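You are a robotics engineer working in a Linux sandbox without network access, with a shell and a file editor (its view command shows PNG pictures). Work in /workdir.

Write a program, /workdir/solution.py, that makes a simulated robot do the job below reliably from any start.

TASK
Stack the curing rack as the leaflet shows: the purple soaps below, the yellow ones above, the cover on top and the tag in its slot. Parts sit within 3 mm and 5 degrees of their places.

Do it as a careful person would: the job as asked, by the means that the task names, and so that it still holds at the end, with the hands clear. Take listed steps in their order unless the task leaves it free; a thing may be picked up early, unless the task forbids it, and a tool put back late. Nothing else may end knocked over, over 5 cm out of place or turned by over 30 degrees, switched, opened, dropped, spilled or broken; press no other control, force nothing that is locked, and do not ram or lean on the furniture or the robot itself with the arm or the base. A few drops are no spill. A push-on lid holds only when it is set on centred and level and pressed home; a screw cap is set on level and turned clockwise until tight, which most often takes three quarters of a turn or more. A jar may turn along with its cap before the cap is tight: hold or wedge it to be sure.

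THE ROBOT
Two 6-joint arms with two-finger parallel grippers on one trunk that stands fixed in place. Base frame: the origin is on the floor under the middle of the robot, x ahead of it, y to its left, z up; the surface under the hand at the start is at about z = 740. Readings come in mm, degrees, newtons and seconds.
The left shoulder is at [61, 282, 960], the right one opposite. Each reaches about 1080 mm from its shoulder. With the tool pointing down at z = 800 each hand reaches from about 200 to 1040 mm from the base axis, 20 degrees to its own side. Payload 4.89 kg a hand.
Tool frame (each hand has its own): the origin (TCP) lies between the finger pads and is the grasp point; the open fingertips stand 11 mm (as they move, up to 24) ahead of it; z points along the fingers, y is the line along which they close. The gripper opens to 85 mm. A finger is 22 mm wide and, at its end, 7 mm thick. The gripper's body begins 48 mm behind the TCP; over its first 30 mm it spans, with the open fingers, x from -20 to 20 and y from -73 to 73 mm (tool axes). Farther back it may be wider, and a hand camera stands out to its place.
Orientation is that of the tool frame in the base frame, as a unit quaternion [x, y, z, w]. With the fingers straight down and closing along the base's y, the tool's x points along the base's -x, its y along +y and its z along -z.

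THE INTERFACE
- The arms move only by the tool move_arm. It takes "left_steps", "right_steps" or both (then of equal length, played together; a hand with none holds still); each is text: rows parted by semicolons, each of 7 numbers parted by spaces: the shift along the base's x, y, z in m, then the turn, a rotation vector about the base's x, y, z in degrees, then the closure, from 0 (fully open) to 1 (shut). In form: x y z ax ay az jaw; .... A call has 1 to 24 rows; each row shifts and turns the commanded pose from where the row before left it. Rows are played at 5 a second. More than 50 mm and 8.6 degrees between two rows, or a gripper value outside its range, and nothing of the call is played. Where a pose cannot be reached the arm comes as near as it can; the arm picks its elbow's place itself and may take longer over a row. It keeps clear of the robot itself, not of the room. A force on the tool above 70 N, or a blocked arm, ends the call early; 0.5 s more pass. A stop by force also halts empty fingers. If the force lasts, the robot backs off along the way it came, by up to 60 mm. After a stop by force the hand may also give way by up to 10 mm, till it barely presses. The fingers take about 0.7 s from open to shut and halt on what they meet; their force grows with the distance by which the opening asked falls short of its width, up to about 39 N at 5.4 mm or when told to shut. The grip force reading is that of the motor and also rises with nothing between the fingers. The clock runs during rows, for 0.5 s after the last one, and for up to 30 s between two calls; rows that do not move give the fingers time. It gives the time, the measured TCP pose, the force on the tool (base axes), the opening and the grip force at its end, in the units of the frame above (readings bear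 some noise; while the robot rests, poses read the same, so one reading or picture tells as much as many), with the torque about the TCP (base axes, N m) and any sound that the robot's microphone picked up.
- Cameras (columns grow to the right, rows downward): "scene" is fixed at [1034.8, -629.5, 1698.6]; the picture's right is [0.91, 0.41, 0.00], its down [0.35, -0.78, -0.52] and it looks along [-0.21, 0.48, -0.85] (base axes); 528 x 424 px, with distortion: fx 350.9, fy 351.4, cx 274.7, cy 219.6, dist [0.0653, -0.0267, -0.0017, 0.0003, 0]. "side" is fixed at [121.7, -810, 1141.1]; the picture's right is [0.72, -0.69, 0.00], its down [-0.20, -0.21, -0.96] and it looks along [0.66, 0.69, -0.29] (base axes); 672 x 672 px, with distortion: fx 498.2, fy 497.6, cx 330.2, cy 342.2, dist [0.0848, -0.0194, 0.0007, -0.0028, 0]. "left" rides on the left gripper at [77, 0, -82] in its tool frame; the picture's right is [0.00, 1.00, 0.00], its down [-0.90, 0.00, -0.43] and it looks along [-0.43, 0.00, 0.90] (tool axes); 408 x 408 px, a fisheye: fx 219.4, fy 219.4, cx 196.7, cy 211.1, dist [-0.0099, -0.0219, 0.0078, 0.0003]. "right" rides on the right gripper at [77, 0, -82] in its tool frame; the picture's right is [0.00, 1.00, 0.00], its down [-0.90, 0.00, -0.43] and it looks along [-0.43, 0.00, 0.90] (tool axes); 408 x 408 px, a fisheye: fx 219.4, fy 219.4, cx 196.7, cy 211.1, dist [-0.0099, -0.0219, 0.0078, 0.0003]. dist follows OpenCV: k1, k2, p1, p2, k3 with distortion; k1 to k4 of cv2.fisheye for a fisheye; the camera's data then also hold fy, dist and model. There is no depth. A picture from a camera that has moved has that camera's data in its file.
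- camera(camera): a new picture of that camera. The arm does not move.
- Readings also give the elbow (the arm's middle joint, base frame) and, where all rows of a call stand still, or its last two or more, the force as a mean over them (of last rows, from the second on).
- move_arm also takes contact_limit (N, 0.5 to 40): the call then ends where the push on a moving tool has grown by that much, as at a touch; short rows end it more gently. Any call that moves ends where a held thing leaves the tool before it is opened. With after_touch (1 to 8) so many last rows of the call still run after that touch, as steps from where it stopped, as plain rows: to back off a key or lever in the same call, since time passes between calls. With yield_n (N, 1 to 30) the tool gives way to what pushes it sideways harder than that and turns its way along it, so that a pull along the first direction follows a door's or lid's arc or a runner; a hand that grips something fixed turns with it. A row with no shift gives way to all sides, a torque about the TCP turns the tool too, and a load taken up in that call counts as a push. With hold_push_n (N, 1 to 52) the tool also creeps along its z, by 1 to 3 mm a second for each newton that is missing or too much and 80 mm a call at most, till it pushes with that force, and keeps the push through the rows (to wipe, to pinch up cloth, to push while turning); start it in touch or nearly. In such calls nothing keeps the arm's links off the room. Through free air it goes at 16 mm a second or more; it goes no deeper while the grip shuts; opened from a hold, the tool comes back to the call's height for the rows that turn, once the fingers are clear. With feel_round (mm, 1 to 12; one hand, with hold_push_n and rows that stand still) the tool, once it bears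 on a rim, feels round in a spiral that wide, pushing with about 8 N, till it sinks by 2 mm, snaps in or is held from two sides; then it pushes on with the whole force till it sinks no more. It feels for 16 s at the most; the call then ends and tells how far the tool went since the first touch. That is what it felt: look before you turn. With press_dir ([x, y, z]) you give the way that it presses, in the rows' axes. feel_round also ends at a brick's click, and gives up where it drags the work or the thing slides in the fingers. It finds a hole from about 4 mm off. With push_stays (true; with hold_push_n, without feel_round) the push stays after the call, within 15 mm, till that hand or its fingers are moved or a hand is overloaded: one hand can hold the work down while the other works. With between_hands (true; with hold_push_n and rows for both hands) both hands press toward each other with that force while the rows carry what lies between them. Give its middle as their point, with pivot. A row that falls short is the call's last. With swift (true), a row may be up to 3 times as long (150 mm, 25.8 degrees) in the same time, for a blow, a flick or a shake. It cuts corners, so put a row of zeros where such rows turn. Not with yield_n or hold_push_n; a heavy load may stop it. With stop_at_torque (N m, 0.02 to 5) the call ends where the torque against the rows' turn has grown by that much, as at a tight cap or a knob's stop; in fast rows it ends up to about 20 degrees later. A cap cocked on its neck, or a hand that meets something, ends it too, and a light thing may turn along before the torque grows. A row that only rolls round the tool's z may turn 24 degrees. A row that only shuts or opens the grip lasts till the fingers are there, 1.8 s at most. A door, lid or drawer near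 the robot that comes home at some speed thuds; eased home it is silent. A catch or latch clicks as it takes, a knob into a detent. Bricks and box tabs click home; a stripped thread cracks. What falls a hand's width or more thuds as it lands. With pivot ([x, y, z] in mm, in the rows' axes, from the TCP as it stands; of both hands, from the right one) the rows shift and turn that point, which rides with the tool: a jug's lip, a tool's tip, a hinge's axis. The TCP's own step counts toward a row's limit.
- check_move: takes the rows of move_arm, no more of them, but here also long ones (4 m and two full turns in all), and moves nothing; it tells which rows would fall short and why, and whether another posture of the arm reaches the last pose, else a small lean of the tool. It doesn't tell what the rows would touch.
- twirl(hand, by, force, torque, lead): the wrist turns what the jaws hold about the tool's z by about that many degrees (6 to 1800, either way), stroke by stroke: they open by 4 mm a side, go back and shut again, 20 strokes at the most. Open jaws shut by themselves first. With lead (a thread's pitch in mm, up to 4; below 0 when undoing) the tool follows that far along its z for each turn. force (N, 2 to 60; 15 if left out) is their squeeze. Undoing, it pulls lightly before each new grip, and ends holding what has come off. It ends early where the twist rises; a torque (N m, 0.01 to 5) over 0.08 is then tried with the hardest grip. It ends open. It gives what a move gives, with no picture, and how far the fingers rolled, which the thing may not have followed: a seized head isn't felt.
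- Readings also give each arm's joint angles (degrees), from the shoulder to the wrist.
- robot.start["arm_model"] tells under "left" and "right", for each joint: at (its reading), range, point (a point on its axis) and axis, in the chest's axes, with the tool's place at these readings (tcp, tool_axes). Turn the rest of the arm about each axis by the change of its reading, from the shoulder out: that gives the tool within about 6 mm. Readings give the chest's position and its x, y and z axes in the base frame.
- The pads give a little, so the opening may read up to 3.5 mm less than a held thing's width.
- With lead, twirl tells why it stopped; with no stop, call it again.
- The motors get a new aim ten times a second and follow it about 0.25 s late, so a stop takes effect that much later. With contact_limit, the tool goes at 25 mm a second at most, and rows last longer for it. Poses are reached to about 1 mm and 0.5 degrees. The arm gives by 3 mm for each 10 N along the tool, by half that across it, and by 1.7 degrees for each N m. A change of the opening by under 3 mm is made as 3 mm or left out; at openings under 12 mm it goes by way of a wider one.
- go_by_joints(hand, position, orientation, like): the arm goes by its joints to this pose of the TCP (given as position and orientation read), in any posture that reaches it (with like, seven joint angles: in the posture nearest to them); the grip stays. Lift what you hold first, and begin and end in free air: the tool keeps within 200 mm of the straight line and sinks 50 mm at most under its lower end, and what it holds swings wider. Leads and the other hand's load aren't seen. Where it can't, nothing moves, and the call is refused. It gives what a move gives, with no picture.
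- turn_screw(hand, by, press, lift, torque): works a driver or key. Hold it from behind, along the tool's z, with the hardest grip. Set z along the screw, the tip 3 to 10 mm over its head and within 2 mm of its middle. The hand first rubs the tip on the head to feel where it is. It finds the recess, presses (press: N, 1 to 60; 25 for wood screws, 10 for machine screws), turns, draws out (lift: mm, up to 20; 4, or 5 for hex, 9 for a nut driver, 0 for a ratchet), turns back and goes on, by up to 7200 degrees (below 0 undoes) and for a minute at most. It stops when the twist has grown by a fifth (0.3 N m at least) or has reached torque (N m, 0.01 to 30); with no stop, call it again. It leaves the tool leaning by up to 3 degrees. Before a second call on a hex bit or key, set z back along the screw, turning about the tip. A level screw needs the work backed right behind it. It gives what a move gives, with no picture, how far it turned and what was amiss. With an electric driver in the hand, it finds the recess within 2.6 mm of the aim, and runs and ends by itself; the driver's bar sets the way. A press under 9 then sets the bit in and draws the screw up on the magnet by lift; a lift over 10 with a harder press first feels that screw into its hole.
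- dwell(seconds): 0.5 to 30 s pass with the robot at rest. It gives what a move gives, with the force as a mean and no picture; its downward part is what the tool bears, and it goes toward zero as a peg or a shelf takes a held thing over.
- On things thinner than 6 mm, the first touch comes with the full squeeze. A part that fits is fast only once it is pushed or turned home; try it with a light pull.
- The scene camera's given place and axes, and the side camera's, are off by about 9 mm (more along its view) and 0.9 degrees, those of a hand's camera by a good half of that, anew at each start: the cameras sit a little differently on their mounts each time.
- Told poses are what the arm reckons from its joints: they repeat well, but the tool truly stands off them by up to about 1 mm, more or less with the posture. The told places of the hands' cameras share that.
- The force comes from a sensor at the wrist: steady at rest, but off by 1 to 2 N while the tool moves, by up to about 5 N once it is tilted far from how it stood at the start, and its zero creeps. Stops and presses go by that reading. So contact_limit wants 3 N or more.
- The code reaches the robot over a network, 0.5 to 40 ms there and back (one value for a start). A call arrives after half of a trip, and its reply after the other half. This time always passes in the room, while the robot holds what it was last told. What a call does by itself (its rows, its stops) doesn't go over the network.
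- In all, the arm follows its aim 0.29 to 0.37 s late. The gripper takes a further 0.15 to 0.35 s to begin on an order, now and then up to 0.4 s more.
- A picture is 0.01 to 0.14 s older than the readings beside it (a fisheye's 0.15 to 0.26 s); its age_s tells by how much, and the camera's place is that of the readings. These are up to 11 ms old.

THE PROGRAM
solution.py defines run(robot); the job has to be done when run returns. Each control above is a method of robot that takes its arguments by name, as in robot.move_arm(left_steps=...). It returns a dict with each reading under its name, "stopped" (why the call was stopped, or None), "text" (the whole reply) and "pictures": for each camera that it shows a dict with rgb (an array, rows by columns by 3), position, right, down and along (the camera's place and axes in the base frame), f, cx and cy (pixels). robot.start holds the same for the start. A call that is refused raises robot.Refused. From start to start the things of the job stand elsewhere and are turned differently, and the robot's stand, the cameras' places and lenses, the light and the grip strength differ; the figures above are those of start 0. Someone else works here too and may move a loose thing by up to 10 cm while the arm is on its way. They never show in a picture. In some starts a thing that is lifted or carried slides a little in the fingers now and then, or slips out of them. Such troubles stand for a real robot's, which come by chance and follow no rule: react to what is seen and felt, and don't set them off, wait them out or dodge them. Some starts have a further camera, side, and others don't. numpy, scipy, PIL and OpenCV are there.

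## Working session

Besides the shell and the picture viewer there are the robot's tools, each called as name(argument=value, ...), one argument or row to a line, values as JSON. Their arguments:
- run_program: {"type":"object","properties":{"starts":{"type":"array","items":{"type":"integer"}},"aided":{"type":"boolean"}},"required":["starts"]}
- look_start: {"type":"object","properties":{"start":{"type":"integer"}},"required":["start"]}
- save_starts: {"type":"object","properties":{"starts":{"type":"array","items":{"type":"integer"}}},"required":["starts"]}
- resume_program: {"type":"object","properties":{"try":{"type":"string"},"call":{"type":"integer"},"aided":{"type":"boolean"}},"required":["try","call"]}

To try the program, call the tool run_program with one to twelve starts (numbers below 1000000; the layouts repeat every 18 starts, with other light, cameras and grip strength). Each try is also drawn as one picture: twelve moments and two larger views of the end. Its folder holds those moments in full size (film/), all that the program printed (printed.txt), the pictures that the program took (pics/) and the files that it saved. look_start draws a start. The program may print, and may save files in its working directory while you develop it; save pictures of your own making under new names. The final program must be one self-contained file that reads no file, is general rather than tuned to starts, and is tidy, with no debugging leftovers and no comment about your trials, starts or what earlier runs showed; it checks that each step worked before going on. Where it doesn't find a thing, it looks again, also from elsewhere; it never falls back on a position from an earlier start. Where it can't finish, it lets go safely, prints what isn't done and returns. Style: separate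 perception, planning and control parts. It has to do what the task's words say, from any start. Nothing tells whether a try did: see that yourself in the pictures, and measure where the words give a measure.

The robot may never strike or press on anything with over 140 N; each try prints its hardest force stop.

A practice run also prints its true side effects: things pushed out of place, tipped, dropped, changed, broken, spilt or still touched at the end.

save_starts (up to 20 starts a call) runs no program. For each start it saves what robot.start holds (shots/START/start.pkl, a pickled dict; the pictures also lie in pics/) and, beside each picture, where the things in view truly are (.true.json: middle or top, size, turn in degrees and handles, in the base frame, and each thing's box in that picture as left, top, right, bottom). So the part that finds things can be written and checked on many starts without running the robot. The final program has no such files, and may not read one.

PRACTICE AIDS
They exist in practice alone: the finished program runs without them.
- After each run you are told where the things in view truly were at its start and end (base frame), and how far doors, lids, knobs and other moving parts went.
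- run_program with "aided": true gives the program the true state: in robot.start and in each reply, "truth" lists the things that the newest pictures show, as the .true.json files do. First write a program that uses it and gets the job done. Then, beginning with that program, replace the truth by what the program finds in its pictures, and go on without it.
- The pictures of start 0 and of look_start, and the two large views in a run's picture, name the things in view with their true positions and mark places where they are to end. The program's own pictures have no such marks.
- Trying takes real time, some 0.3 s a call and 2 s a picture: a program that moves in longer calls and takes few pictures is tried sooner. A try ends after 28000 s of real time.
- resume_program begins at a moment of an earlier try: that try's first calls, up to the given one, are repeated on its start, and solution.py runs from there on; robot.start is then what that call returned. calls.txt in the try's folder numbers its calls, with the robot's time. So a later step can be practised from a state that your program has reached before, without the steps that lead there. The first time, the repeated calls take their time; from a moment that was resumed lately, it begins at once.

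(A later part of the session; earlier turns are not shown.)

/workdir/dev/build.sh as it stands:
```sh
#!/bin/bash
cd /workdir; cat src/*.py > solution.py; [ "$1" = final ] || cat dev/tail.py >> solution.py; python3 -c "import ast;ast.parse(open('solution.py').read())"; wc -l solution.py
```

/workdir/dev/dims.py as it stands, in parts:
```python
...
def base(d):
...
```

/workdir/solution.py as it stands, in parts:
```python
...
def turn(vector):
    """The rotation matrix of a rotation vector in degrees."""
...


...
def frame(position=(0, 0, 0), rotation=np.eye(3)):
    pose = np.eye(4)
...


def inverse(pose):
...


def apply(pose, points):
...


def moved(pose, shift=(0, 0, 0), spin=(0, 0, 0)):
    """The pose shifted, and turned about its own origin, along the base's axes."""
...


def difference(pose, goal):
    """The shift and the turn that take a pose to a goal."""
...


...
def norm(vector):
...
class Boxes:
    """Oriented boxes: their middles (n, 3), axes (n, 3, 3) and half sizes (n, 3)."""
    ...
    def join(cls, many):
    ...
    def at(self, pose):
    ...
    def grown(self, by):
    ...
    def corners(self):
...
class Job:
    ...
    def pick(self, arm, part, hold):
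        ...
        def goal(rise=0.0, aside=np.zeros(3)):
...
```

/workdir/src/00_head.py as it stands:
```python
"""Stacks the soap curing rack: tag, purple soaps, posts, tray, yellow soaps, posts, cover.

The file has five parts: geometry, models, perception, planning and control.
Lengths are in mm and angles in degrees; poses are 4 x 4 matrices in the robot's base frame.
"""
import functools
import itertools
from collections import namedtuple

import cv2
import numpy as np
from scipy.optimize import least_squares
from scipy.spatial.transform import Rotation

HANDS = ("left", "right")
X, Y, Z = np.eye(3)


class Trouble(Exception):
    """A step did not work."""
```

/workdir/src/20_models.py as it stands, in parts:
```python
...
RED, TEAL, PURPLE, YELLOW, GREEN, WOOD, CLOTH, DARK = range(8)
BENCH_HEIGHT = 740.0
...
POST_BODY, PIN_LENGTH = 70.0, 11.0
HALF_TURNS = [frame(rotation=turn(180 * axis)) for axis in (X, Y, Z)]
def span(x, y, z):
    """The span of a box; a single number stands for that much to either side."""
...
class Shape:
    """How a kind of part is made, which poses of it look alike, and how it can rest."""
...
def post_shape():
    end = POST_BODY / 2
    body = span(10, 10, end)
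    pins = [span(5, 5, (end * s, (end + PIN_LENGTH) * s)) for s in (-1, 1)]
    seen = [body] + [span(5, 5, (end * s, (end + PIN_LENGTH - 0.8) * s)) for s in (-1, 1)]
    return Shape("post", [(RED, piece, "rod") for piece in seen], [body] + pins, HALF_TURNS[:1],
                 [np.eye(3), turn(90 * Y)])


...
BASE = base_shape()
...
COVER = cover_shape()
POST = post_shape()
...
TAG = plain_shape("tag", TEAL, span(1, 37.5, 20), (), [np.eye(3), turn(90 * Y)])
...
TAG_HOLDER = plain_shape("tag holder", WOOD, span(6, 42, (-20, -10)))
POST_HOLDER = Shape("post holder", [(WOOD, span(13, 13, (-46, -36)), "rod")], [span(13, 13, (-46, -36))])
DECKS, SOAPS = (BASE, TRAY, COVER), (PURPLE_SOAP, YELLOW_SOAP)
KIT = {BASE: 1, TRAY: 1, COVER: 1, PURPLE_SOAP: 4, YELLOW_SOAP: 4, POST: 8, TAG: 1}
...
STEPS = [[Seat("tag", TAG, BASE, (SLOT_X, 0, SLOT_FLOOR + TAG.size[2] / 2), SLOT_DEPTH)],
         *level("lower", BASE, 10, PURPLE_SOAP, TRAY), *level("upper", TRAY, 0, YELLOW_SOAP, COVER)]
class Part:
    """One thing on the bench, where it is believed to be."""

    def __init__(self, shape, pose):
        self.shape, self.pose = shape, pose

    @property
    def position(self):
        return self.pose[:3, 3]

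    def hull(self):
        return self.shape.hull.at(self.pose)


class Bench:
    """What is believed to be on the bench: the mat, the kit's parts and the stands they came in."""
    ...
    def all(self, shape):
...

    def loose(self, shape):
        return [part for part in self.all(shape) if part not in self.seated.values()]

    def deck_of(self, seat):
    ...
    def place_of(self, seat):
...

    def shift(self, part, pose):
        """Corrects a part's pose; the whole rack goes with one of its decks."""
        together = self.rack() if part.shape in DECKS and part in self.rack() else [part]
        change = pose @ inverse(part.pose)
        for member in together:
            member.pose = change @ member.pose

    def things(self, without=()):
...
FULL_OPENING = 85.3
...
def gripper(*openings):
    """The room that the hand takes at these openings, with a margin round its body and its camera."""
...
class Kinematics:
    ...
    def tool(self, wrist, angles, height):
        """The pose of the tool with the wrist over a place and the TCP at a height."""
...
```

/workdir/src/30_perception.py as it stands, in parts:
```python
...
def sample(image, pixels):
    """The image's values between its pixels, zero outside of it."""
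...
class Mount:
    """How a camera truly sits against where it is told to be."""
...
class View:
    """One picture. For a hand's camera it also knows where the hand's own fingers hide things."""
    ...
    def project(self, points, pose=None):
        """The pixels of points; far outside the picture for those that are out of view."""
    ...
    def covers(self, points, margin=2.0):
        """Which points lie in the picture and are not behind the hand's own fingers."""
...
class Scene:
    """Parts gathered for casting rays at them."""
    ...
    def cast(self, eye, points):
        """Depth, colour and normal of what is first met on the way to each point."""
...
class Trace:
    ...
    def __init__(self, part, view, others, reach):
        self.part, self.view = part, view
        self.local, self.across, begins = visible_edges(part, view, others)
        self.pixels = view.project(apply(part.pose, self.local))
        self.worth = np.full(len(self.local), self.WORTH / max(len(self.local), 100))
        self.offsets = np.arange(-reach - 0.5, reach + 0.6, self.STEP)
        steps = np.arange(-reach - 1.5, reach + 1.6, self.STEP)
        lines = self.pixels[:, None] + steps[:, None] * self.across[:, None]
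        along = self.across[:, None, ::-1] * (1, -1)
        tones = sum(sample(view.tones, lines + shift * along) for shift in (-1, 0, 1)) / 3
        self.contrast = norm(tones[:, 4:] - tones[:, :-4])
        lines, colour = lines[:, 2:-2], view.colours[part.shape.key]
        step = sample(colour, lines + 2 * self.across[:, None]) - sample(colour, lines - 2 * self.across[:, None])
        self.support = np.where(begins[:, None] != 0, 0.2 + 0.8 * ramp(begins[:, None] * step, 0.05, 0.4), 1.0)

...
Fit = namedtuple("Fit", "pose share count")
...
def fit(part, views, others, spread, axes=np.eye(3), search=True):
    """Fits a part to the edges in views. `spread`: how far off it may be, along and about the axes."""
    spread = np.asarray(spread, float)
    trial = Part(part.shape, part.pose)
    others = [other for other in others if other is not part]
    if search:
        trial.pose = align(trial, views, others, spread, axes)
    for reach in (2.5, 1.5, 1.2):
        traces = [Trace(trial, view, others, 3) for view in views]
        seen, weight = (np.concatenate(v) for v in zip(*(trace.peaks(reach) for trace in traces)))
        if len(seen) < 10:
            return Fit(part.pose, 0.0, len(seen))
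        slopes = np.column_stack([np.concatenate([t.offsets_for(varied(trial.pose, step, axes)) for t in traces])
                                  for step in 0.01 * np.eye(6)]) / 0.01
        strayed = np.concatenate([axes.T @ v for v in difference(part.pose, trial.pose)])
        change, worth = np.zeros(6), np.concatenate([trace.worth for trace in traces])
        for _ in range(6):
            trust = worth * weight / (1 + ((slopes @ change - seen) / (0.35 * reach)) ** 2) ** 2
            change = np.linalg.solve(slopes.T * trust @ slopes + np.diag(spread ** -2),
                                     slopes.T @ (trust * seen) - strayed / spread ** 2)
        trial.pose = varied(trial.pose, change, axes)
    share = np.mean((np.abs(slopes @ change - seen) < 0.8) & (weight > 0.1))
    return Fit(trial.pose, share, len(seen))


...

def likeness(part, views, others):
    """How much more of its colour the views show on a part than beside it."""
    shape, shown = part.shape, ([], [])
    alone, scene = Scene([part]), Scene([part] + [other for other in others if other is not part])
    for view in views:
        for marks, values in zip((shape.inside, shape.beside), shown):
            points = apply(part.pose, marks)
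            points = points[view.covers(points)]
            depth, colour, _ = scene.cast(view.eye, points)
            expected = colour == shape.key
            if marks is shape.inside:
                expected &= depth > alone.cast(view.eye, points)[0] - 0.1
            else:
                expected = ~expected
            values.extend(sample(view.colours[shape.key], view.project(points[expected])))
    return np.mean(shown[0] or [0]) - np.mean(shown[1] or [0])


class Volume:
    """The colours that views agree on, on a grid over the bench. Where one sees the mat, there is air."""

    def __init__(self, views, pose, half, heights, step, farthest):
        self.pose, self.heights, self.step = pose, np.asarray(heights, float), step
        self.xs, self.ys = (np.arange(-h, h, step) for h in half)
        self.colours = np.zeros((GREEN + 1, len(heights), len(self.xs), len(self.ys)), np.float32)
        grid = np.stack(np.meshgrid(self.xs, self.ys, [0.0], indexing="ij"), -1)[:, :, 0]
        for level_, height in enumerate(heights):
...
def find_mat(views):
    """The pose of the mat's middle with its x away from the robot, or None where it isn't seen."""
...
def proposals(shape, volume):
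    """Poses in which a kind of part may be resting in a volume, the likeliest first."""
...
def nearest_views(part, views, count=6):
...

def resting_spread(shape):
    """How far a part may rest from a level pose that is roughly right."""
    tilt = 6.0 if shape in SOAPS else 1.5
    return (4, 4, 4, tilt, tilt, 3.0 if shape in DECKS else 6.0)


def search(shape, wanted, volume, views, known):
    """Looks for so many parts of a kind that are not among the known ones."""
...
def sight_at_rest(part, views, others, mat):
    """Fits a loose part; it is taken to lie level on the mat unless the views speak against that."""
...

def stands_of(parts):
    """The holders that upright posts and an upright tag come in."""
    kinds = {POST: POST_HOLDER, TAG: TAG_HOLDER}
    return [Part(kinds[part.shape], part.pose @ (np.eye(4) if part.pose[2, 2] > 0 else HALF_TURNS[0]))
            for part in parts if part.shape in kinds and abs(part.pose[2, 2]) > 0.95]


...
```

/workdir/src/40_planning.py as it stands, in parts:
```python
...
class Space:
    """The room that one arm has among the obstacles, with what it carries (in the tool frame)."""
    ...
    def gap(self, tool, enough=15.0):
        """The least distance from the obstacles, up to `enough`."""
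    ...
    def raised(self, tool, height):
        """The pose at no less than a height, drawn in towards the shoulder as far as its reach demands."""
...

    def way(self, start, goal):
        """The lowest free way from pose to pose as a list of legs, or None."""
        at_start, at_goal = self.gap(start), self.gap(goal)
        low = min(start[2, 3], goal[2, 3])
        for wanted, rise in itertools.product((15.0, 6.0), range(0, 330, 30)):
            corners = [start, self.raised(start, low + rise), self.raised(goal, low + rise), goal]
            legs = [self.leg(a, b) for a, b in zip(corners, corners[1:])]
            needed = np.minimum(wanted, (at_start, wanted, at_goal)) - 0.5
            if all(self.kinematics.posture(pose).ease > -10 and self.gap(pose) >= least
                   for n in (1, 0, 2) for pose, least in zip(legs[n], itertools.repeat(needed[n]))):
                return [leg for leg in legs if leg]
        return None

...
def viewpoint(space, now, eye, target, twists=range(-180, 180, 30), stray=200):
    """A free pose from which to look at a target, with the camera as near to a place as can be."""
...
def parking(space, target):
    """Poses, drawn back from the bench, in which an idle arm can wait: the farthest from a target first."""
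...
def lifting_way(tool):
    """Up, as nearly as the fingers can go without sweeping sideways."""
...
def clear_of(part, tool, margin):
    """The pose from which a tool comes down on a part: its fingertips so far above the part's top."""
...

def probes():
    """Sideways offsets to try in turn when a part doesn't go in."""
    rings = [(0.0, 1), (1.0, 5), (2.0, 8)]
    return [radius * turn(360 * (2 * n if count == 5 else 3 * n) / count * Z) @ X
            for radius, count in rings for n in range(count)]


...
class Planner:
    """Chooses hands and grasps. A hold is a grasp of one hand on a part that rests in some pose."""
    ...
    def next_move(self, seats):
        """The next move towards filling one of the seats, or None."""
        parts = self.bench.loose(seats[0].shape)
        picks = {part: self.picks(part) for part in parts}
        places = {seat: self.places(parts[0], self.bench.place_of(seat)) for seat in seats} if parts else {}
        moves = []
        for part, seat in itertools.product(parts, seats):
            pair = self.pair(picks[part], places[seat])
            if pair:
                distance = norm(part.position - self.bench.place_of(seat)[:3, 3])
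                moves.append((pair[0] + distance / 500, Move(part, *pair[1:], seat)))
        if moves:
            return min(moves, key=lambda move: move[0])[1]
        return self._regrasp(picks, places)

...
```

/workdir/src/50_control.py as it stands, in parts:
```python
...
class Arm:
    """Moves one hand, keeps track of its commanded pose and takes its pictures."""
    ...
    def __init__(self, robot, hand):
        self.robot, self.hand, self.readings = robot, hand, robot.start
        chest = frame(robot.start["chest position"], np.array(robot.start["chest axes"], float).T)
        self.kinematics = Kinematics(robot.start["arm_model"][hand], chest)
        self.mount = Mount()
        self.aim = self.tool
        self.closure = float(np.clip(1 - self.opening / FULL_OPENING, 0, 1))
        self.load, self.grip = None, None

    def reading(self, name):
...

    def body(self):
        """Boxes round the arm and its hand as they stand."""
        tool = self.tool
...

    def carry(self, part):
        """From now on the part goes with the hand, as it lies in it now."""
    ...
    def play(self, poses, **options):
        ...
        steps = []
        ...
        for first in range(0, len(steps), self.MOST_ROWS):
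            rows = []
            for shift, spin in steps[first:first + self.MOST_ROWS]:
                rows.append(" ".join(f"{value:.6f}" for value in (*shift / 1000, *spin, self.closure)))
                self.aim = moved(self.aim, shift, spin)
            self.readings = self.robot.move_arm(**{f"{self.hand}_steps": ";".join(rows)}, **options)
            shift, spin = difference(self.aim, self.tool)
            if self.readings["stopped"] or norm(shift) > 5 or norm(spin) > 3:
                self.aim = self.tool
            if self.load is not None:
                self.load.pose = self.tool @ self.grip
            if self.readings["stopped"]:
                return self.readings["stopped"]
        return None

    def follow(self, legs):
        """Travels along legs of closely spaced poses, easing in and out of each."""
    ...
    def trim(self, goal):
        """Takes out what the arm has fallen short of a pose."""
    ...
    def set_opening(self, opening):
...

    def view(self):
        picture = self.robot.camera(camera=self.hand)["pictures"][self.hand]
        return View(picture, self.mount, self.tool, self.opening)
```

```bash
cd /workdir; cp -r src tmp/src_009; python3 - <<'EOF'
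import re
def sub(path, old, new, count=1):
    s=open(path).read(); assert s.count(old)>=1,(path,old); open(path,'w').write(s.replace(old,new,count))
M='src/20_models.py'; P='src/30_perception.py'; L='src/40_planning.py'; C='src/50_control.py'
sub(M,'(end + PIN_LENGTH - 0.8) * s','(end + PIN_LENGTH - 2) * s')
sub(M,'POST_HOLDER = Shape("post holder", [(WOOD, span(13, 13, (-46, -36)), "rod")], [span(13, 13, (-46, -36))])',
 'POST_HOLDER = Shape("post holder", [(WOOD, span(13, 13, (-46, -36)), "rod")], [span(13, 13, (-46, -36))])\nHOLDERS, HOLDER_DEPTH = {POST: POST_HOLDER, TAG: TAG_HOLDER}, 11.0')
sub(M,'''    def hull(self):
        return self.shape.hull.at(self.pose)
''','''    @property
    def top(self):
        return self.hull().corners()[:, 2].max()

    def hull(self):
        return self.shape.hull.at(self.pose)
''')
sub(M,'''    def loose(self, shape):
        return [part for part in self.all(shape) if part not in self.seated.values()]
''','''    def loose(self, *shapes):
        """The parts of these kinds, or of any kind, that don't belong to the rack yet."""
        rack = self.rack()
        return [part for part in self.parts if part.shape in (shapes or KIT) and part not in rack]

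    def lacking(self):
        """How many parts of each kind have not been found."""
        return {shape: count - len(self.all(shape)) for shape, count in KIT.items() if len(self.all(shape)) < count}

    def waiting(self):
        """The empty seats of the first step that isn't done."""
        empty = ([seat for seat in seats if seat not in self.seated] for seats in STEPS)
        return next((seats for seats in empty if seats), [])
''')
sub(M,'''    def shift(self, part, pose):''','''    def top_deck(self):
        return max((part for part in self.rack() if part.shape in DECKS), key=lambda part: part.position[2])

    def forget(self, part):
        self.parts.remove(part)
        self.seated = {seat: other for seat, other in self.seated.items() if other is not part}

    def safe_height(self):
        """A height above all that someone could have pushed into the way."""
        return max([self.mat.position[2] + 50] + [part.top for part in self.loose(*DECKS, *SOAPS)]) + 12

    def shift(self, part, pose):''')

sub(P,'''        self.worth = np.full(''','''        self.slack = np.maximum(0.8, 0.5 * view.focal[0] / norm(apply(part.pose, self.local) - view.eye))
        self.worth = np.full(''')
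sub(P,'''    share = np.mean((np.abs(slopes @ change - seen) < 0.8) & (weight > 0.1))
    return Fit(trial.pose, share, len(seen))''','''    slack = np.concatenate([trace.slack for trace in traces])
    return Fit(trial.pose, np.mean((np.abs(slopes @ change - seen) < slack) & (weight > 0.1)), len(seen))''')
s=open(P).read()
a=s.index('def likeness('); b=s.index('class Volume:')
s=s[:a]+'''def colour_shown(part, views, others):
    """How much of its colour the views show at the part's visible marks: those on it and those beside it."""
    shape, shown = part.shape, ([], [])
    alone, scene = Scene([part]), Scene([part] + [other for other in others if other is not part])
    for view in views:
        for marks, values in zip((shape.inside, shape.beside), shown):
            points = apply(part.pose, marks)
            points = points[view.covers(points)]
            depth, colour, _ = scene.cast(view.eye, points)
            expected = colour == shape.key
            if marks is shape.inside:
                expected &= depth > alone.cast(view.eye, points)[0] - 0.1
            else:
                expected = ~expected
            values.extend(sample(view.colours[shape.key], view.project(points[expected])))
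    return shown


def likeness(part, views, others):
    """How much more of its colour the views show on a part than beside it."""
    on, beside = colour_shown(part, views, others)
    return np.mean(on or [0]) - np.mean(beside or [0])


def gone(part, views, others):
    """Whether views that ought to show a part well show something else there."""
    on, beside = colour_shown(part, views, others)
    return len(on) >= 80 and np.mean(on) - np.mean(beside or [0]) < 0.25


'''+s[b:]
a=s.index('def stands_of(')
s=s[:a]+'''def sight_in_hand(part, view, others):
    """Fits a held part, which can only slide and swing between the pads."""
    axes = view.tool[:3, :3]
    near = sight(part, [view], others, (1.5, 0.3, 1.0, 0.3, 1.5, 0.3), axes)
    if near.edges > 0.7:
        return near
    far = sight(part, [view], others, (6, 0.3, 6, 0.3, 8, 0.3), axes)
    far = sight(Part(part.shape, far.pose), [view], [other for other in others if other is not part],
                (1.5, 0.3, 1.0, 0.3, 1.5, 0.3), axes)
    return far if far.merit > near.merit + 0.08 else near


def stands_of(parts):
    """The holders that upright posts and an upright tag come in."""
    return [Part(HOLDERS[part.shape], part.pose @ (np.eye(4) if part.pose[2, 2] > 0 else HALF_TURNS[0]))
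            for part in parts if part.shape in HOLDERS and abs(part.pose[2, 2]) > 0.95]


def misfit(part, pose):
    """How far a part is from a pose, in mm and in degrees, whichever of its like sides is up."""
    if part.shape is POST:
        angle = np.degrees(np.arccos(min(1.0, abs(part.pose[:3, 2] @ pose[:3, 2]))))
    else:
        angle = min(norm(difference(part.pose, pose @ alike)[1]) for alike in part.shape.alike)
    return norm(part.position - pose[:3, 3]), angle


def volume_over(bench, views, floor=0.0):
    return Volume(views, bench.mat.pose @ frame((60, 0, floor)), (330, 620), np.arange(-6, 97, 6), 3.0, 650)


def follow_rack(bench, views):
    """Fits the rack by its top deck, and searches for it nearby if it has been moved."""
    deck = bench.top_deck()
    believed = deck.pose

    def fitted(pose):
        bench.shift(deck, min((pose @ alike for alike in deck.shape.alike),
                              key=lambda twin: norm(difference(believed, twin)[1])))
        for spread in (4, 1.5):
            seen = sight(deck, nearest_views(deck, views), bench.things(), (spread, spread, 0.5, 0.05, 0.05, spread / 2))
            bench.shift(deck, seen.pose)
        return seen

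    best = fitted(believed)
    if not best.convincing:
        volume = volume_over(bench, views, believed[2, 3] - bench.mat.position[2])
        near = [pose for pose in proposals(deck.shape, volume) if norm(pose[:3, 3] - believed[:3, 3]) < 200]
        best = max([best] + [fitted(pose) for pose in near[:6]], key=lambda seen: seen.merit)
    bench.shift(deck, best.pose if best.convincing else believed)


def take_stock(bench, views):
    """Brings what is believed into line with the views, and searches for the parts that are lacking."""
    if bench.all(BASE):
        follow_rack(bench, views)
    for seat, part in list(bench.seated.items()):
        if bench.deck_of(seat) is bench.top_deck() and gone(part, nearest_views(part, views), bench.things()):
            bench.forget(part)
    for part in bench.loose():
        seen = sight_at_rest(part, views, bench.things(), bench.mat)
        part.pose = seen.pose
        if not seen.convincing:
            bench.forget(part)
    lacking, new = bench.lacking(), []
    volume = volume_over(bench, views) if lacking else None
    for shape, count in lacking.items():
        found = search(shape, count, volume, views, bench.parts)
        bench.parts += found
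        new += found
    for part in new:
        part.pose = sight_at_rest(part, views, bench.things() + stands_of(new), bench.mat).pose
    for tag in bench.loose(TAG):
        if tag.pose[:3, 0] @ bench.mat.pose[:3, 0] < 0:
            tag.pose = tag.pose @ HALF_TURNS[2]
    bench.stands += [stand for stand in stands_of(new)
                     if all(norm(stand.position - other.position) > 15 for other in bench.stands)]


'''
s=s.replace('\n\n\n\ndef resting_spread','\n\n\ndef resting_spread')
open(P,'w').write(s)

sub(L,'''    def way(self, start, goal):
        """The lowest free way from pose to pose as a list of legs, or None."""
        at_start, at_goal = self.gap(start), self.gap(goal)
        low = min(start[2, 3], goal[2, 3])
''','''    def above(self, tool, height):
        """The height of the TCP at which the hand and its load are all above a height."""
        carried = Boxes.join([self.hand] + ([] if self.load is None else [self.load]))
        return height + tool[2, 3] - carried.at(tool).corners()[:, 2].min()

    def hover(self, tool, height):
        """A pose over another, with the hand and its load above a height and well clear of all things."""
        poses = [self.raised(tool, self.above(tool, height) + rise) for rise in range(0, 150, 10)]
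        return next((pose for pose in poses if self.gap(pose) >= 15), poses[0])

    def way(self, start, goal, floor):
        """The lowest free way from pose to pose as a list of legs, or None; a long one stays above the floor."""
        at_start, at_goal = self.gap(start), self.gap(goal)
        low = min(start[2, 3], goal[2, 3])
        if norm((goal - start)[:2, 3]) > 80:
            low = max(low, self.above(start, floor), self.above(goal, floor))
''')
sub(L,'''def probes():
    """Sideways offsets to try in turn when a part doesn't go in."""
    rings = [(0.0, 1), (1.0, 5), (2.0, 8)]
    return [radius * turn(360 * (2 * n if count == 5 else 3 * n) / count * Z) @ X
            for radius, count in rings for n in range(count)]
''','''def probes(shape, pose):
    """Rounds of sideways offsets to try in turn till a part goes in at a pose."""
    if shape is TAG:
        rings = [[along * pose[:3, 1] for along in (1, -1, 2, -2, 3, -3)]]
    else:
        rings = [[radius * turn(stride * n * Z) @ X for n in range(count)]
                 for radius, stride, count in ((1.0, 144, 5), (2.0, 135, 8))]
    return [[np.zeros(3), *ring] for ring in ([], *rings)]
''')
sub(L,'''        parts = self.bench.loose(seats[0].shape)
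        picks = {part''','''        parts = self.bench.loose(seats[0].shape)
        rack = Boxes.join(part.hull() for part in self.bench.rack())
        parts = [part for part in parts if part.hull().gap(rack, 5.0) < 2.0][:1] or parts
        picks = {part''')
sub(L,'''        """The next move towards filling one of the seats, or None."""''','''        """The next move towards filling one of the seats, or None. What lies on the rack is taken first."""''')
open(L,'a').write('')

s=open(C).read()
s=s.replace('''        self.load, self.grip = None, None
''','''        self.load, self.grip = None, None
''')
s=s.replace('''    def body(self):''','''    @property
    def shut(self):
        """Whether the fingers have closed on nothing."""
        return self.opening < 0.8

    def body(self):''')
s=s.replace('''            rows = []
            for shift, spin in steps[first:first + self.MOST_ROWS]:
                rows.append(" ".join(f"{value:.6f}" for value in (*shift / 1000, *spin, self.closure)))
                self.aim = moved(self.aim, shift, spin)
            self.readings = self.robot.move_arm(**{f"{self.hand}_steps": ";".join(rows)}, **options)
            shift, spin = difference(self.aim, self.tool)
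            if self.readings["stopped"] or norm(shift) > 5 or norm(spin) > 3:
                self.aim = self.tool
            if self.load is not None:
                self.load.pose = self.tool @ self.grip
            if self.readings["stopped"]:
                return self.readings["stopped"]
        return None
''','''            rows, aim = [], self.aim
            for shift, spin in steps[first:first + self.MOST_ROWS]:
                rows.append(" ".join(f"{value:.6f}" for value in (*shift / 1000, *spin, self.closure)))
                aim = moved(aim, shift, spin)
            try:
                self.readings = self.robot.move_arm(**{f"{self.hand}_steps": ";".join(rows)}, **options)
            except self.robot.Refused as refusal:
                raise Trouble(f"a move of the {self.hand} arm was refused: {refusal}")
            shift, spin = difference(aim, self.tool)
            stopped = self.readings["stopped"] or ("it fell short" if norm(shift) > 8 or norm(spin) > 4 else None)
            self.aim = self.tool if stopped else aim
            if self.load is not None:
                self.load.pose = self.tool @ self.grip
                if self.shut:
                    raise Trouble(f"the {self.load.shape.name} slipped out of the fingers")
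            if stopped:
                return stopped
        return None
''')
s=s.replace('''    def view(self):
        picture''','''    def holding_at(self, pose, shift=(0, 0, 0)):
        """The pose of the tool that brings its load to a pose, or to a shift from there."""
        return moved(pose, shift) @ inverse(self.grip)

    def view(self):
        picture''')
s=s.rstrip('\n')+'''


class Crew:
    """Gets the two arms about among the things on the bench."""

    def __init__(self, arms, bench):
        self.arms, self.bench = arms, bench

    def other(self, arm):
        return next(other for other in self.arms.values() if other is not arm)

    def nearer(self, point):
        return min(self.arms.values(), key=lambda arm: norm((arm.kinematics.shoulder - point)[:2]))

    def space(self, arm):
        obstacles = Boxes.join([self.bench.obstacles(without=[arm.load]), self.other(arm).body().grown(15)])
        load = None if arm.load is None else arm.load.shape.hull.at(arm.grip)
        return Space(arm.kinematics, obstacles, gripper(round(arm.opening)), load)

    def way(self, arm, goal):
        return self.space(arm).way(arm.aim, goal, self.bench.safe_height())

    def travel(self, arm, goal, legs=None):
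        legs = legs or self.way(arm, goal)
        if legs is None:
            raise Trouble(f"the {arm.hand} arm has no free way")
        stopped = arm.follow(legs) if legs else None
        if stopped:
            raise Trouble(f"the {arm.hand} arm was stopped on its way: {stopped}")

    @staticmethod
    def slide(arm, goal, **options):
        stopped = arm.slide(goal, **options)
        if stopped:
            raise Trouble(f"the {arm.hand} hand was stopped: {stopped}")

    def withdraw(self, arm):
        """Lifts a hand out from between the things."""
        space, up = self.space(arm), lifting_way(arm.aim)
        least = space.above(arm.aim, self.bench.safe_height() + 20) - arm.aim[2, 3]
        rises = (rise for rise in range(0, 150, 10) if rise >= least and space.gap(moved(arm.aim, rise * up)) >= 15)
        rise = next(rises, 100)
        if rise:
            arm.slide(moved(arm.aim, rise * up), step=8)

    def park(self, arm):
        poses = parking(self.space(arm), self.bench.mat.position)
        if poses and norm(poses[0][:3, 3] - arm.aim[:3, 3]) > 100:
            self.travel(arm, poses[0])

    def look(self, arm, eye, target, **options):
        """A view of a target from about a place, or None where the arm has no such viewpoint."""
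        pose = viewpoint(self.space(arm), arm.aim, eye, target, **options)
        legs = None if pose is None else self.way(arm, pose)
        if legs is None:
            return None
        self.travel(arm, pose, legs)
        return arm.view()


'''
open(C,'w').write(s)
EOF
cat > src/60_job.py <<'EOF'
# ======================================================================================
# Control: looking round, taking and placing, and the job as a whole
# ======================================================================================

def locate_mat(robot, arms):
    """The mat's pose from the first pictures, else from new ones with the hands tilted this way and that."""
    pictures = robot.start["pictures"]
    views = [View(picture, arms[name].mount, arms[name].tool) if name in HANDS else View(picture, Mount())
             for name, picture in pictures.items()]
    for spin in (25 * X, -25 * X, -25 * Y, 25 * Y):
        pose = find_mat(views)
        if pose is not None:
            return pose
        for arm in arms.values():
            home = arm.aim
            arm.slide(moved(home, spin=spin))
            views.append(arm.view())
            arm.slide(home)
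    return find_mat(views)


class Lookout:
    """Takes the pictures that keep the belief about the bench true."""

    def __init__(self, crew):
        self.crew, self.bench = crew, crew.bench
        self.rounds = itertools.count()
        self.doubted = []

    def survey(self):
        """Views of the whole bench; each time they are taken from other places than the time before."""
        crew, mat, views = self.crew, self.bench.mat.pose, []
        height = max([290] + [part.top - mat[2, 3] + 170 for part in self.bench.parts])
        ys, rows = [((400, 240, 80, -80, -240, -400), ((-230, -90), (40, 60))),
                    ((460, 320, 160, 10, -160, -320, -480), ((-130, -130), (110, 160)))][next(self.rounds) % 2]
        stations = [((x, y, height), (aim, 0.95 * y, 0)) for n, y in enumerate(ys) for x, aim in rows[::(-1) ** n]]
        for arm in crew.arms.values():
            mine = [(apply(mat, eye), apply(mat, target)) for eye, target in stations
                    if crew.nearer(apply(mat, (0, eye[1], 0))) is arm]
            if mine:
                crew.park(crew.other(arm))
            views += filter(None, (crew.look(arm, eye, target) for eye, target in mine))
        return views

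    def calibrate(self, arm, base, views):
        """Looks at the base with the hand turned this way and that, to learn how its camera sits."""
        self.crew.park(self.crew.other(arm))
        more = []
        for twist in (-120, -75, -30, 15, 60, 105):
            eye = base.position + turn(twist * Z) @ (-70 if twist % 2 else -20, 0, 230)
            more += filter(None, [self.crew.look(arm, eye, base.position, twists=(twist, twist - 20, twist + 20))])
        own = nearest_views(base, more + [view for view in views if view.mount is arm.mount], 10)
        arm.mount.calibrated = len(own) > 4 and calibrate(arm.mount, Part(BASE, base.pose), own) > 0.6
        return more

    def get_acquainted(self):
        """Calibrates the hands' cameras and finds the kit; it looks again while anything is lacking."""
        bench = self.bench
        for _ in range(3):
            views = self.survey()
            used = [arm for arm in self.crew.arms.values() if any(view.mount is arm.mount for view in views)]
            raw = [arm for arm in used if not arm.mount.calibrated]
            if raw:
                bench.parts, bench.stands = [], []
                for pose in proposals(BASE, volume_over(bench, views))[:1]:
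                    for arm in raw:
                        views += self.calibrate(arm, Part(BASE, pose), views)
                follow_mat(bench, views)
            take_stock(bench, views)
            if not bench.lacking() and all(arm.mount.calibrated for arm in used):
                return

    def look_round(self):
        """Finds everything anew; it looks a second time, from elsewhere, if anything is lacking."""
        for _ in range(2):
            take_stock(self.bench, self.survey())
            if not self.bench.lacking():
                return

    def check_part(self, part, view, spread):
        seen = sight(part, [view], self.bench.things(), spread)
        if not seen.convincing:
            raise Trouble(f"the {part.shape.name} is not where it was")
        self.bench.shift(part, seen.pose)

    def check_rack(self, deck, view):
        self.check_part(deck, view, (2.5, 2.5, 0.5, 0.05, 0.05, 1))

    def check_surroundings(self, view, without):
        """Makes sure that no loose thing near the hand has been moved."""
        for part in self.bench.loose():
            near = norm((part.position - view.tool[:3, 3])[:2]) < 220
            if near and part not in self.doubted + [without] and gone(part, [view], self.bench.things()):
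                self.doubted.append(part)
                raise Trouble(f"a {part.shape.name} nearby has been moved")

    def check_load(self, arm, view):
        """Measures how the part lies in the hand. The tag shows only its edge there, and is left to the touch."""
        part = arm.load
        if part.shape is not TAG:
            seen = sight_in_hand(part, view, self.bench.things())
            if seen.colour < 0.2:
                raise Trouble(f"the {part.shape.name} can't be made out in the hand")
            part.pose = seen.pose
            arm.carry(part)

    def check_seated(self, part, arm):
        """Makes sure that a part which has been let go sits where it should."""
        view = arm.view()
        seen = sight(part, [view], self.bench.things(), (2, 2, 2, 2, 2, 2))
        distance, angle = misfit(part, seen.pose)
        if seen.convincing and (distance > 3.0 or angle > 4.5):
            part.pose = seen.pose
            raise Trouble(f"the {part.shape.name} sits {distance:.1f} mm and {angle:.1f} degrees off its place")
        if not seen.convincing and seen.colour < 0.5:
            raise Trouble(f"the {part.shape.name} did not stay in its place")


class Job:
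    """Takes the parts and sets them in their places, and recovers from what goes wrong."""

    TOUCH = 6.0
    SEATED_HEIGHT = 3.2
    PATIENCE = 6

    def __init__(self, arms, bench):
        self.arms, self.bench = arms, bench
        self.crew = Crew(arms, bench)
        self.lookout = Lookout(self.crew)
        self.origin = None

    def approach(self, arm, part, hold):
        """Brings the open hand over a part. False where it lies too far from the plan for that hold."""
        crew, planned = self.crew, part.pose
        if arm.opening < FULL_OPENING - 3:
            arm.set_opening(FULL_OPENING)
        crew.travel(arm, crew.space(arm).hover(hold.tool, max(part.top + 45, self.bench.safe_height())))
        view = arm.view()
        self.lookout.check_part(part, view, (4, 4, 0.5, 0.3, 0.3, 5))
        self.lookout.check_surroundings(view, part)
        if max(misfit(part, planned)) > 4:
            return False
        if hold.opening < arm.opening - 3:
            arm.set_opening(hold.opening)
        crew.travel(arm, clear_of(part, part.pose @ inverse(planned) @ hold.tool, 8))
        self.lookout.check_part(part, arm.view(), (2, 2, 0.5, 0.3, 0.3, 2))
        return max(misfit(part, planned)) <= 5

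    def grasp(self, arm, part, hold):
        """Goes down over a part, shuts the fingers, which centre it between them, and lifts it."""
        nominal = inverse(hold.tool) @ hold.pose
        self.crew.slide(arm, part.pose @ inverse(nominal), step=4, limit=self.TOUCH + 2)
        shift, spin = difference(nominal, inverse(arm.tool) @ part.pose)
        arm.set_opening(0)
        width = arm.opening
        if arm.shut or not -3.5 < width - hold.grasp.width < 2.5:
            arm.set_opening(hold.opening)
            raise Trouble(f"the fingers closed to {width} mm on the {part.shape.name}")
        arm.load, arm.grip = part, moved(nominal, shift * (1, 0, 1), spin * (0, 1, 0))
        self.origin = hold._replace(pose=arm.tool @ arm.grip)
        self.crew.slide(arm, moved(arm.aim, 30 * lifting_way(arm.aim)), step=5)

    def lower(self, arm, pose, depth, offsets):
        """Lowers the load till it touches, at each offset from a pose in turn. True once it has gone in."""
        for offset in offsets:
            above = arm.holding_at(pose, offset + (depth + 3) * Z)
            self.crew.slide(arm, above, step=3, limit=self.TOUCH + 2)
            arm.trim(above)
            arm.slide(moved(arm.aim, -(depth + 6) * Z), step=1.5, limit=self.TOUCH)
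            height = arm.load.position[2] - pose[2, 3]
            if height < self.SEATED_HEIGHT:
                return True
            self.crew.slide(arm, moved(arm.aim, (depth + 3 - height) * Z), step=3)
        return False

    def release(self, arm, pose, opening):
        part = arm.load
        arm.carry(None)
        arm.set_opening(opening)
        part.pose = pose
        self.crew.slide(arm, clear_of(part, arm.aim, 20), step=6)

    def seat(self, arm, seat, facing, opening):
        """Brings the load over its seat, lines it up by sight and feels it in."""
        crew, lookout, part, deck = self.crew, self.lookout, arm.load, self.bench.deck_of(seat)

        def place():
            return self.bench.place_of(seat) @ facing

        def look(first=False):
            view = arm.view()
            lookout.check_load(arm, view)
            if first or part.shape is not COVER:
                lookout.check_rack(deck, view)

        aside = -150 * deck.pose[:3, 0] if part.shape in DECKS else np.zeros(3)
        rack_top = max(member.top for member in self.bench.rack())
        crew.travel(arm, crew.space(arm).hover(arm.holding_at(place(), aside), rack_top + 20))
        look(first=True)
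        crew.travel(arm, arm.holding_at(place(), (seat.depth + 18) * Z))
        for offsets in probes(part.shape, place()):
            crew.slide(arm, arm.holding_at(place(), (seat.depth + 6) * Z), step=4, limit=self.TOUCH + 2)
            look()
            if self.lower(arm, place(), seat.depth, offsets):
                break
        else:
            raise Trouble(f"the {part.shape.name} does not go in")
        self.release(arm, place(), opening)
        lookout.check_seated(part, arm)
        self.bench.seated[seat] = part

    def set_down(self, arm, pose, opening):
        """Sets the load down on the bench, or back into its holder, and lets go when it bears on something."""
        part = arm.load
        holder = any(norm(stand.position - pose[:3, 3]) < 10 for stand in self.bench.stands)
        depth = HOLDER_DEPTH if holder else 0.0
        self.crew.travel(arm, arm.holding_at(pose, (depth + 30) * Z))
        with contextlib.suppress(Trouble):
            self.lookout.check_load(arm, arm.view())
            for offsets in probes(part.shape, pose)[1:] if holder else []:
                if self.lower(arm, pose, depth, offsets):
                    break
        if arm.load.position[2] - pose[2, 3] >= self.SEATED_HEIGHT:
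            arm.slide(arm.holding_at(pose, 12 * Z), step=4, limit=self.TOUCH)
            arm.slide(arm.holding_at(pose, -12 * Z), step=1.5, limit=self.TOUCH)
        self.release(arm, pose, opening)

    def step(self):
        """Makes one move towards filling the seats that are next."""
        seats = self.bench.waiting()
        usable = {hand: arm.kinematics for hand, arm in self.arms.items() if arm.mount.calibrated}
        move = Planner(self.bench, usable).next_move(seats) if self.bench.all(BASE) else None
        if move is None:
            raise Trouble(f"no {seats[0].shape.name} can be brought to its place")
        arm = self.arms[move.pick.hand]
        self.crew.park(self.crew.other(arm))
        if self.approach(arm, move.part, move.pick):
            self.grasp(arm, move.part, move.pick)
            facing = inverse(move.place.pose) @ move.place.tool @ inverse(move.pick.tool) @ move.pick.pose
            if move.seat:
                self.seat(arm, move.seat, facing, move.place.opening)
            else:
                self.set_down(arm, move.place.pose @ facing, move.place.opening)

    def free_hands(self):
        """Puts back what a hand still holds, and lifts the hands clear."""
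        for arm in self.arms.values():
            if arm.load is not None and not arm.shut:
                with contextlib.suppress(Trouble):
                    self.crew.withdraw(arm)
                    self.set_down(arm, self.origin.pose, self.origin.opening)
            if arm.load is not None and not arm.shut:
                with contextlib.suppress(Trouble):
                    arm.slide(moved(arm.aim, (BENCH_HEIGHT - arm.aim[2, 3]) * Z), step=3, limit=self.TOUCH)
                    self.release(arm, arm.load.pose, self.origin.opening)
            if arm.load is not None:
                self.bench.forget(arm.load)
                arm.carry(None)
            self.crew.withdraw(arm)
            if arm.opening < FULL_OPENING - 3:
                arm.set_opening(FULL_OPENING)

    def work(self):
        """Fills seat after seat, till all are filled or too many moves in a row have brought no progress."""
        prepare, most, futile = self.lookout.get_acquainted, 0, 0
        while self.bench.waiting() and futile < self.PATIENCE:
            try:
                if prepare:
                    prepare()
                    prepare = None
                self.step()
                futile += 0.25
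            except Trouble as trouble:
                print(f"Trouble: {trouble}.")
                futile += 1
                self.free_hands()
                prepare = prepare or self.lookout.look_round
            if len(self.bench.seated) > most:
                most, futile = len(self.bench.seated), 0
                self.lookout.doubted = []


def run(robot):
    arms = {hand: Arm(robot, hand) for hand in HANDS}
    empty = [seat for seats in STEPS for seat in seats]
    try:
        mat = locate_mat(robot, arms)
        if mat is None:
            raise Trouble("the mat with the kit is not in sight")
        job = Job(arms, Bench(mat))
        try:
            job.work()
        finally:
            empty = [seat for seat in empty if seat not in job.bench.seated]
        for arm in arms.values():
            job.crew.park(arm)
    except Trouble as trouble:
        print(f"Trouble: {trouble}.")
    print("Not done: " + ", ".join(seat.name for seat in empty) + "." if empty else "The rack is stacked.")
EOF
python3 - <<'EOF'
def sub(path, old, new, count=1):
    s=open(path).read(); assert s.count(old)>=1,(path,old); open(path,'w').write(s.replace(old,new,count))
sub('/workdir/src/00_head.py','import functools','import contextlib\nimport functools')
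sub('/workdir/src/30_perception.py','''def follow_rack(''','''def follow_mat(bench, views):
    """Fits the mat to near views of it."""
    mat, pose = bench.mat, find_mat(views)
    mat.pose = mat.pose if pose is None else pose
    for spread in (12, 3):
        mat.pose = fit(mat, views[:12], [], (spread, spread, 1e-3, 1e-3, 1e-3, spread / 6)).pose


def follow_rack(''')
EOF
cat > dev/tail.py <<'EOF'


# ---- dev logging ----
import pickle as _pk, time as _tm, sys as _sys, traceback as _tb, builtins as _bi
np.set_printoptions(suppress=True,precision=2,linewidth=200)
_n=[len(__import__('glob').glob('v*.pkl'))]; _calls=[0]; _t0=_tm.time(); _deep=[0]
def _log(*a):
    with open('log.txt','a') as f: _bi.print(*a,file=f)
def print(*a):
    _bi.print(f'[{_calls[0]}]',*a); _log(f'!!! [{_calls[0]}]',*a)
def _v(self):
    picture = self.robot.camera(camera=self.hand)["pictures"][self.hand]; _calls[0]+=1
    _pk.dump(dict(picture=picture,hand=self.hand,tool=self.tool,opening=self.opening,mount=self.mount.error.copy(),clock=self.readings['clock']),open(f'v{_n[0]:03d}.pkl','wb'))
    v=View(picture, self.mount, self.tool, self.opening); v.n=_n[0]; _n[0]+=1
    return v
Arm.view=_v
_sight=sight; _k=[0]
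def sight(part,views,others,spread,axes=np.eye(3)):
    r=_sight(part,views,others,spread,axes); d=difference(part.pose,r.pose)
    if len(views)==1 and not _deep[0]:
        view=views[0]
        _log(f'     v{view.n} {part.shape.name}: e{r.edges:.2f} c{r.colour:.2f} n{r.count}',axes.T@d[0],axes.T@d[1])
        _pk.dump(dict(part=(part.shape.name,part.pose,r.pose),things=[(p.shape.name,p.pose) for p in others if p is not part],spread=spread,axes=axes),open(f's{view.n:03d}_{part.shape.name.split()[0]}.pkl','wb'))
    return r
_gone=gone
def gone(part,views,others):
    on,b=colour_shown(part,views,others); l=np.mean(on or [0])-np.mean(b or [0])
    if len(on)>=80 and l<0.5: _log(f'     gone? v{views[0].n} {part.shape.name} {part.position.round()} n{len(on)} l{l:.2f}')
    return _gone(part,views,others)
def _dump(bench,name):
    inv={id(p):s.name for s,p in bench.seated.items()}
    _pk.dump(dict(mat=bench.mat.pose,parts=[(p.shape.name,p.pose,inv.get(id(p))) for p in bench.parts],stands=[(p.shape.name,p.pose) for p in bench.stands]),open(name,'wb'))
_ts=take_stock
def take_stock(bench,views):
    before={id(p):(p,p.pose) for p in bench.parts}; _dump(bench,f'b{views[0].n:03d}_before.pkl')
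    _deep[0]+=1; _ts(bench,views); _deep[0]-=1
    _dump(bench,f'b{views[0].n:03d}_after.pkl')
    _log(f'stock [{_calls[0]}] v{views[0].n}-{views[-1].n} lacking',{s.name:c for s,c in bench.lacking().items()},'stands',len(bench.stands))
    if before:
        for p,pose in before.values():
            if p not in bench.parts: _log('   lost',p.shape.name,pose[:3,3].round())
            elif norm(p.position-pose[:3,3])>3: _log('   shifted',p.shape.name,pose[:3,3].round(),(p.position-pose[:3,3]).round(1))
        for p in bench.parts:
            if id(p) not in before: _log('   new',p.shape.name,p.position.round(),p.pose[2,:3])
_cal=calibrate
def calibrate(mount,part,views):
    r=_cal(mount,part,views); _log('calibrated',round(r,2),len(views),mount.error); return r
_nm=Planner.next_move
def _next(self,seats):
    t=_tm.process_time(); _dump(self.bench,f'p{_n[0]:03d}.pkl'); m=_nm(self,seats)
    if m: _log(f'move [{_calls[0]}] t{_tm.time()-_t0:.0f}',m.part.shape.name,m.part.position.round(),m.seat and m.seat.name,m.pick.hand,m.pick.grasp.width,m.pick.tool[:3,2],m.place.tool[:3,2],f'cpu{_tm.process_time()-t:.0f}')
    return m
Planner.next_move=_next
_lower=Job.lower
def _lo(self,arm,pose,depth,offsets):
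    for o in offsets:
        _h[0]=None; r=_lower(self,arm,pose,depth,[o]); _log('   lower',o.round(1),r,'at',None if _h[0] is None else _h[0][0]-pose[:3,3],_h[0] and _h[0][1],'w',arm.opening)
        if r: return True
    return False
Job.lower=_lo
_h=[None]; _slide=Arm.slide
def _sl(self,goal,step=12.0,limit=None):
    r=_slide(self,goal,step,limit)
    if step==1.5 and self.load is not None: _h[0]=(self.load.position.copy(),self.reading('ft_force'))
    return r
Arm.slide=_sl
_run=run
def run(robot):
    class R:
        start=robot.start; Refused=robot.Refused
        def camera(s,**k): return robot.camera(**k)
        def move_arm(s,**k):
            r=robot.move_arm(**k); _calls[0]+=1
            if r['stopped'] and not ('contact_limit' in k and 'touch' in r['stopped']+'' ): _log(f'   stop [{_calls[0]}]',r['stopped'][:200])
            for key in r:
                if 'sound' in key and r[key]: _log(f'   sound [{_calls[0]}]',r[key])
            return r
    try: _run(R())
    except Exception: print(_tb.format_exc())
    _log('end',_calls[0],round(_tm.time()-_t0))
EOF
dev/build.sh; python3 -m pyflakes solution.py 2>/dev/null | head
```

```text
1897 solution.py
```

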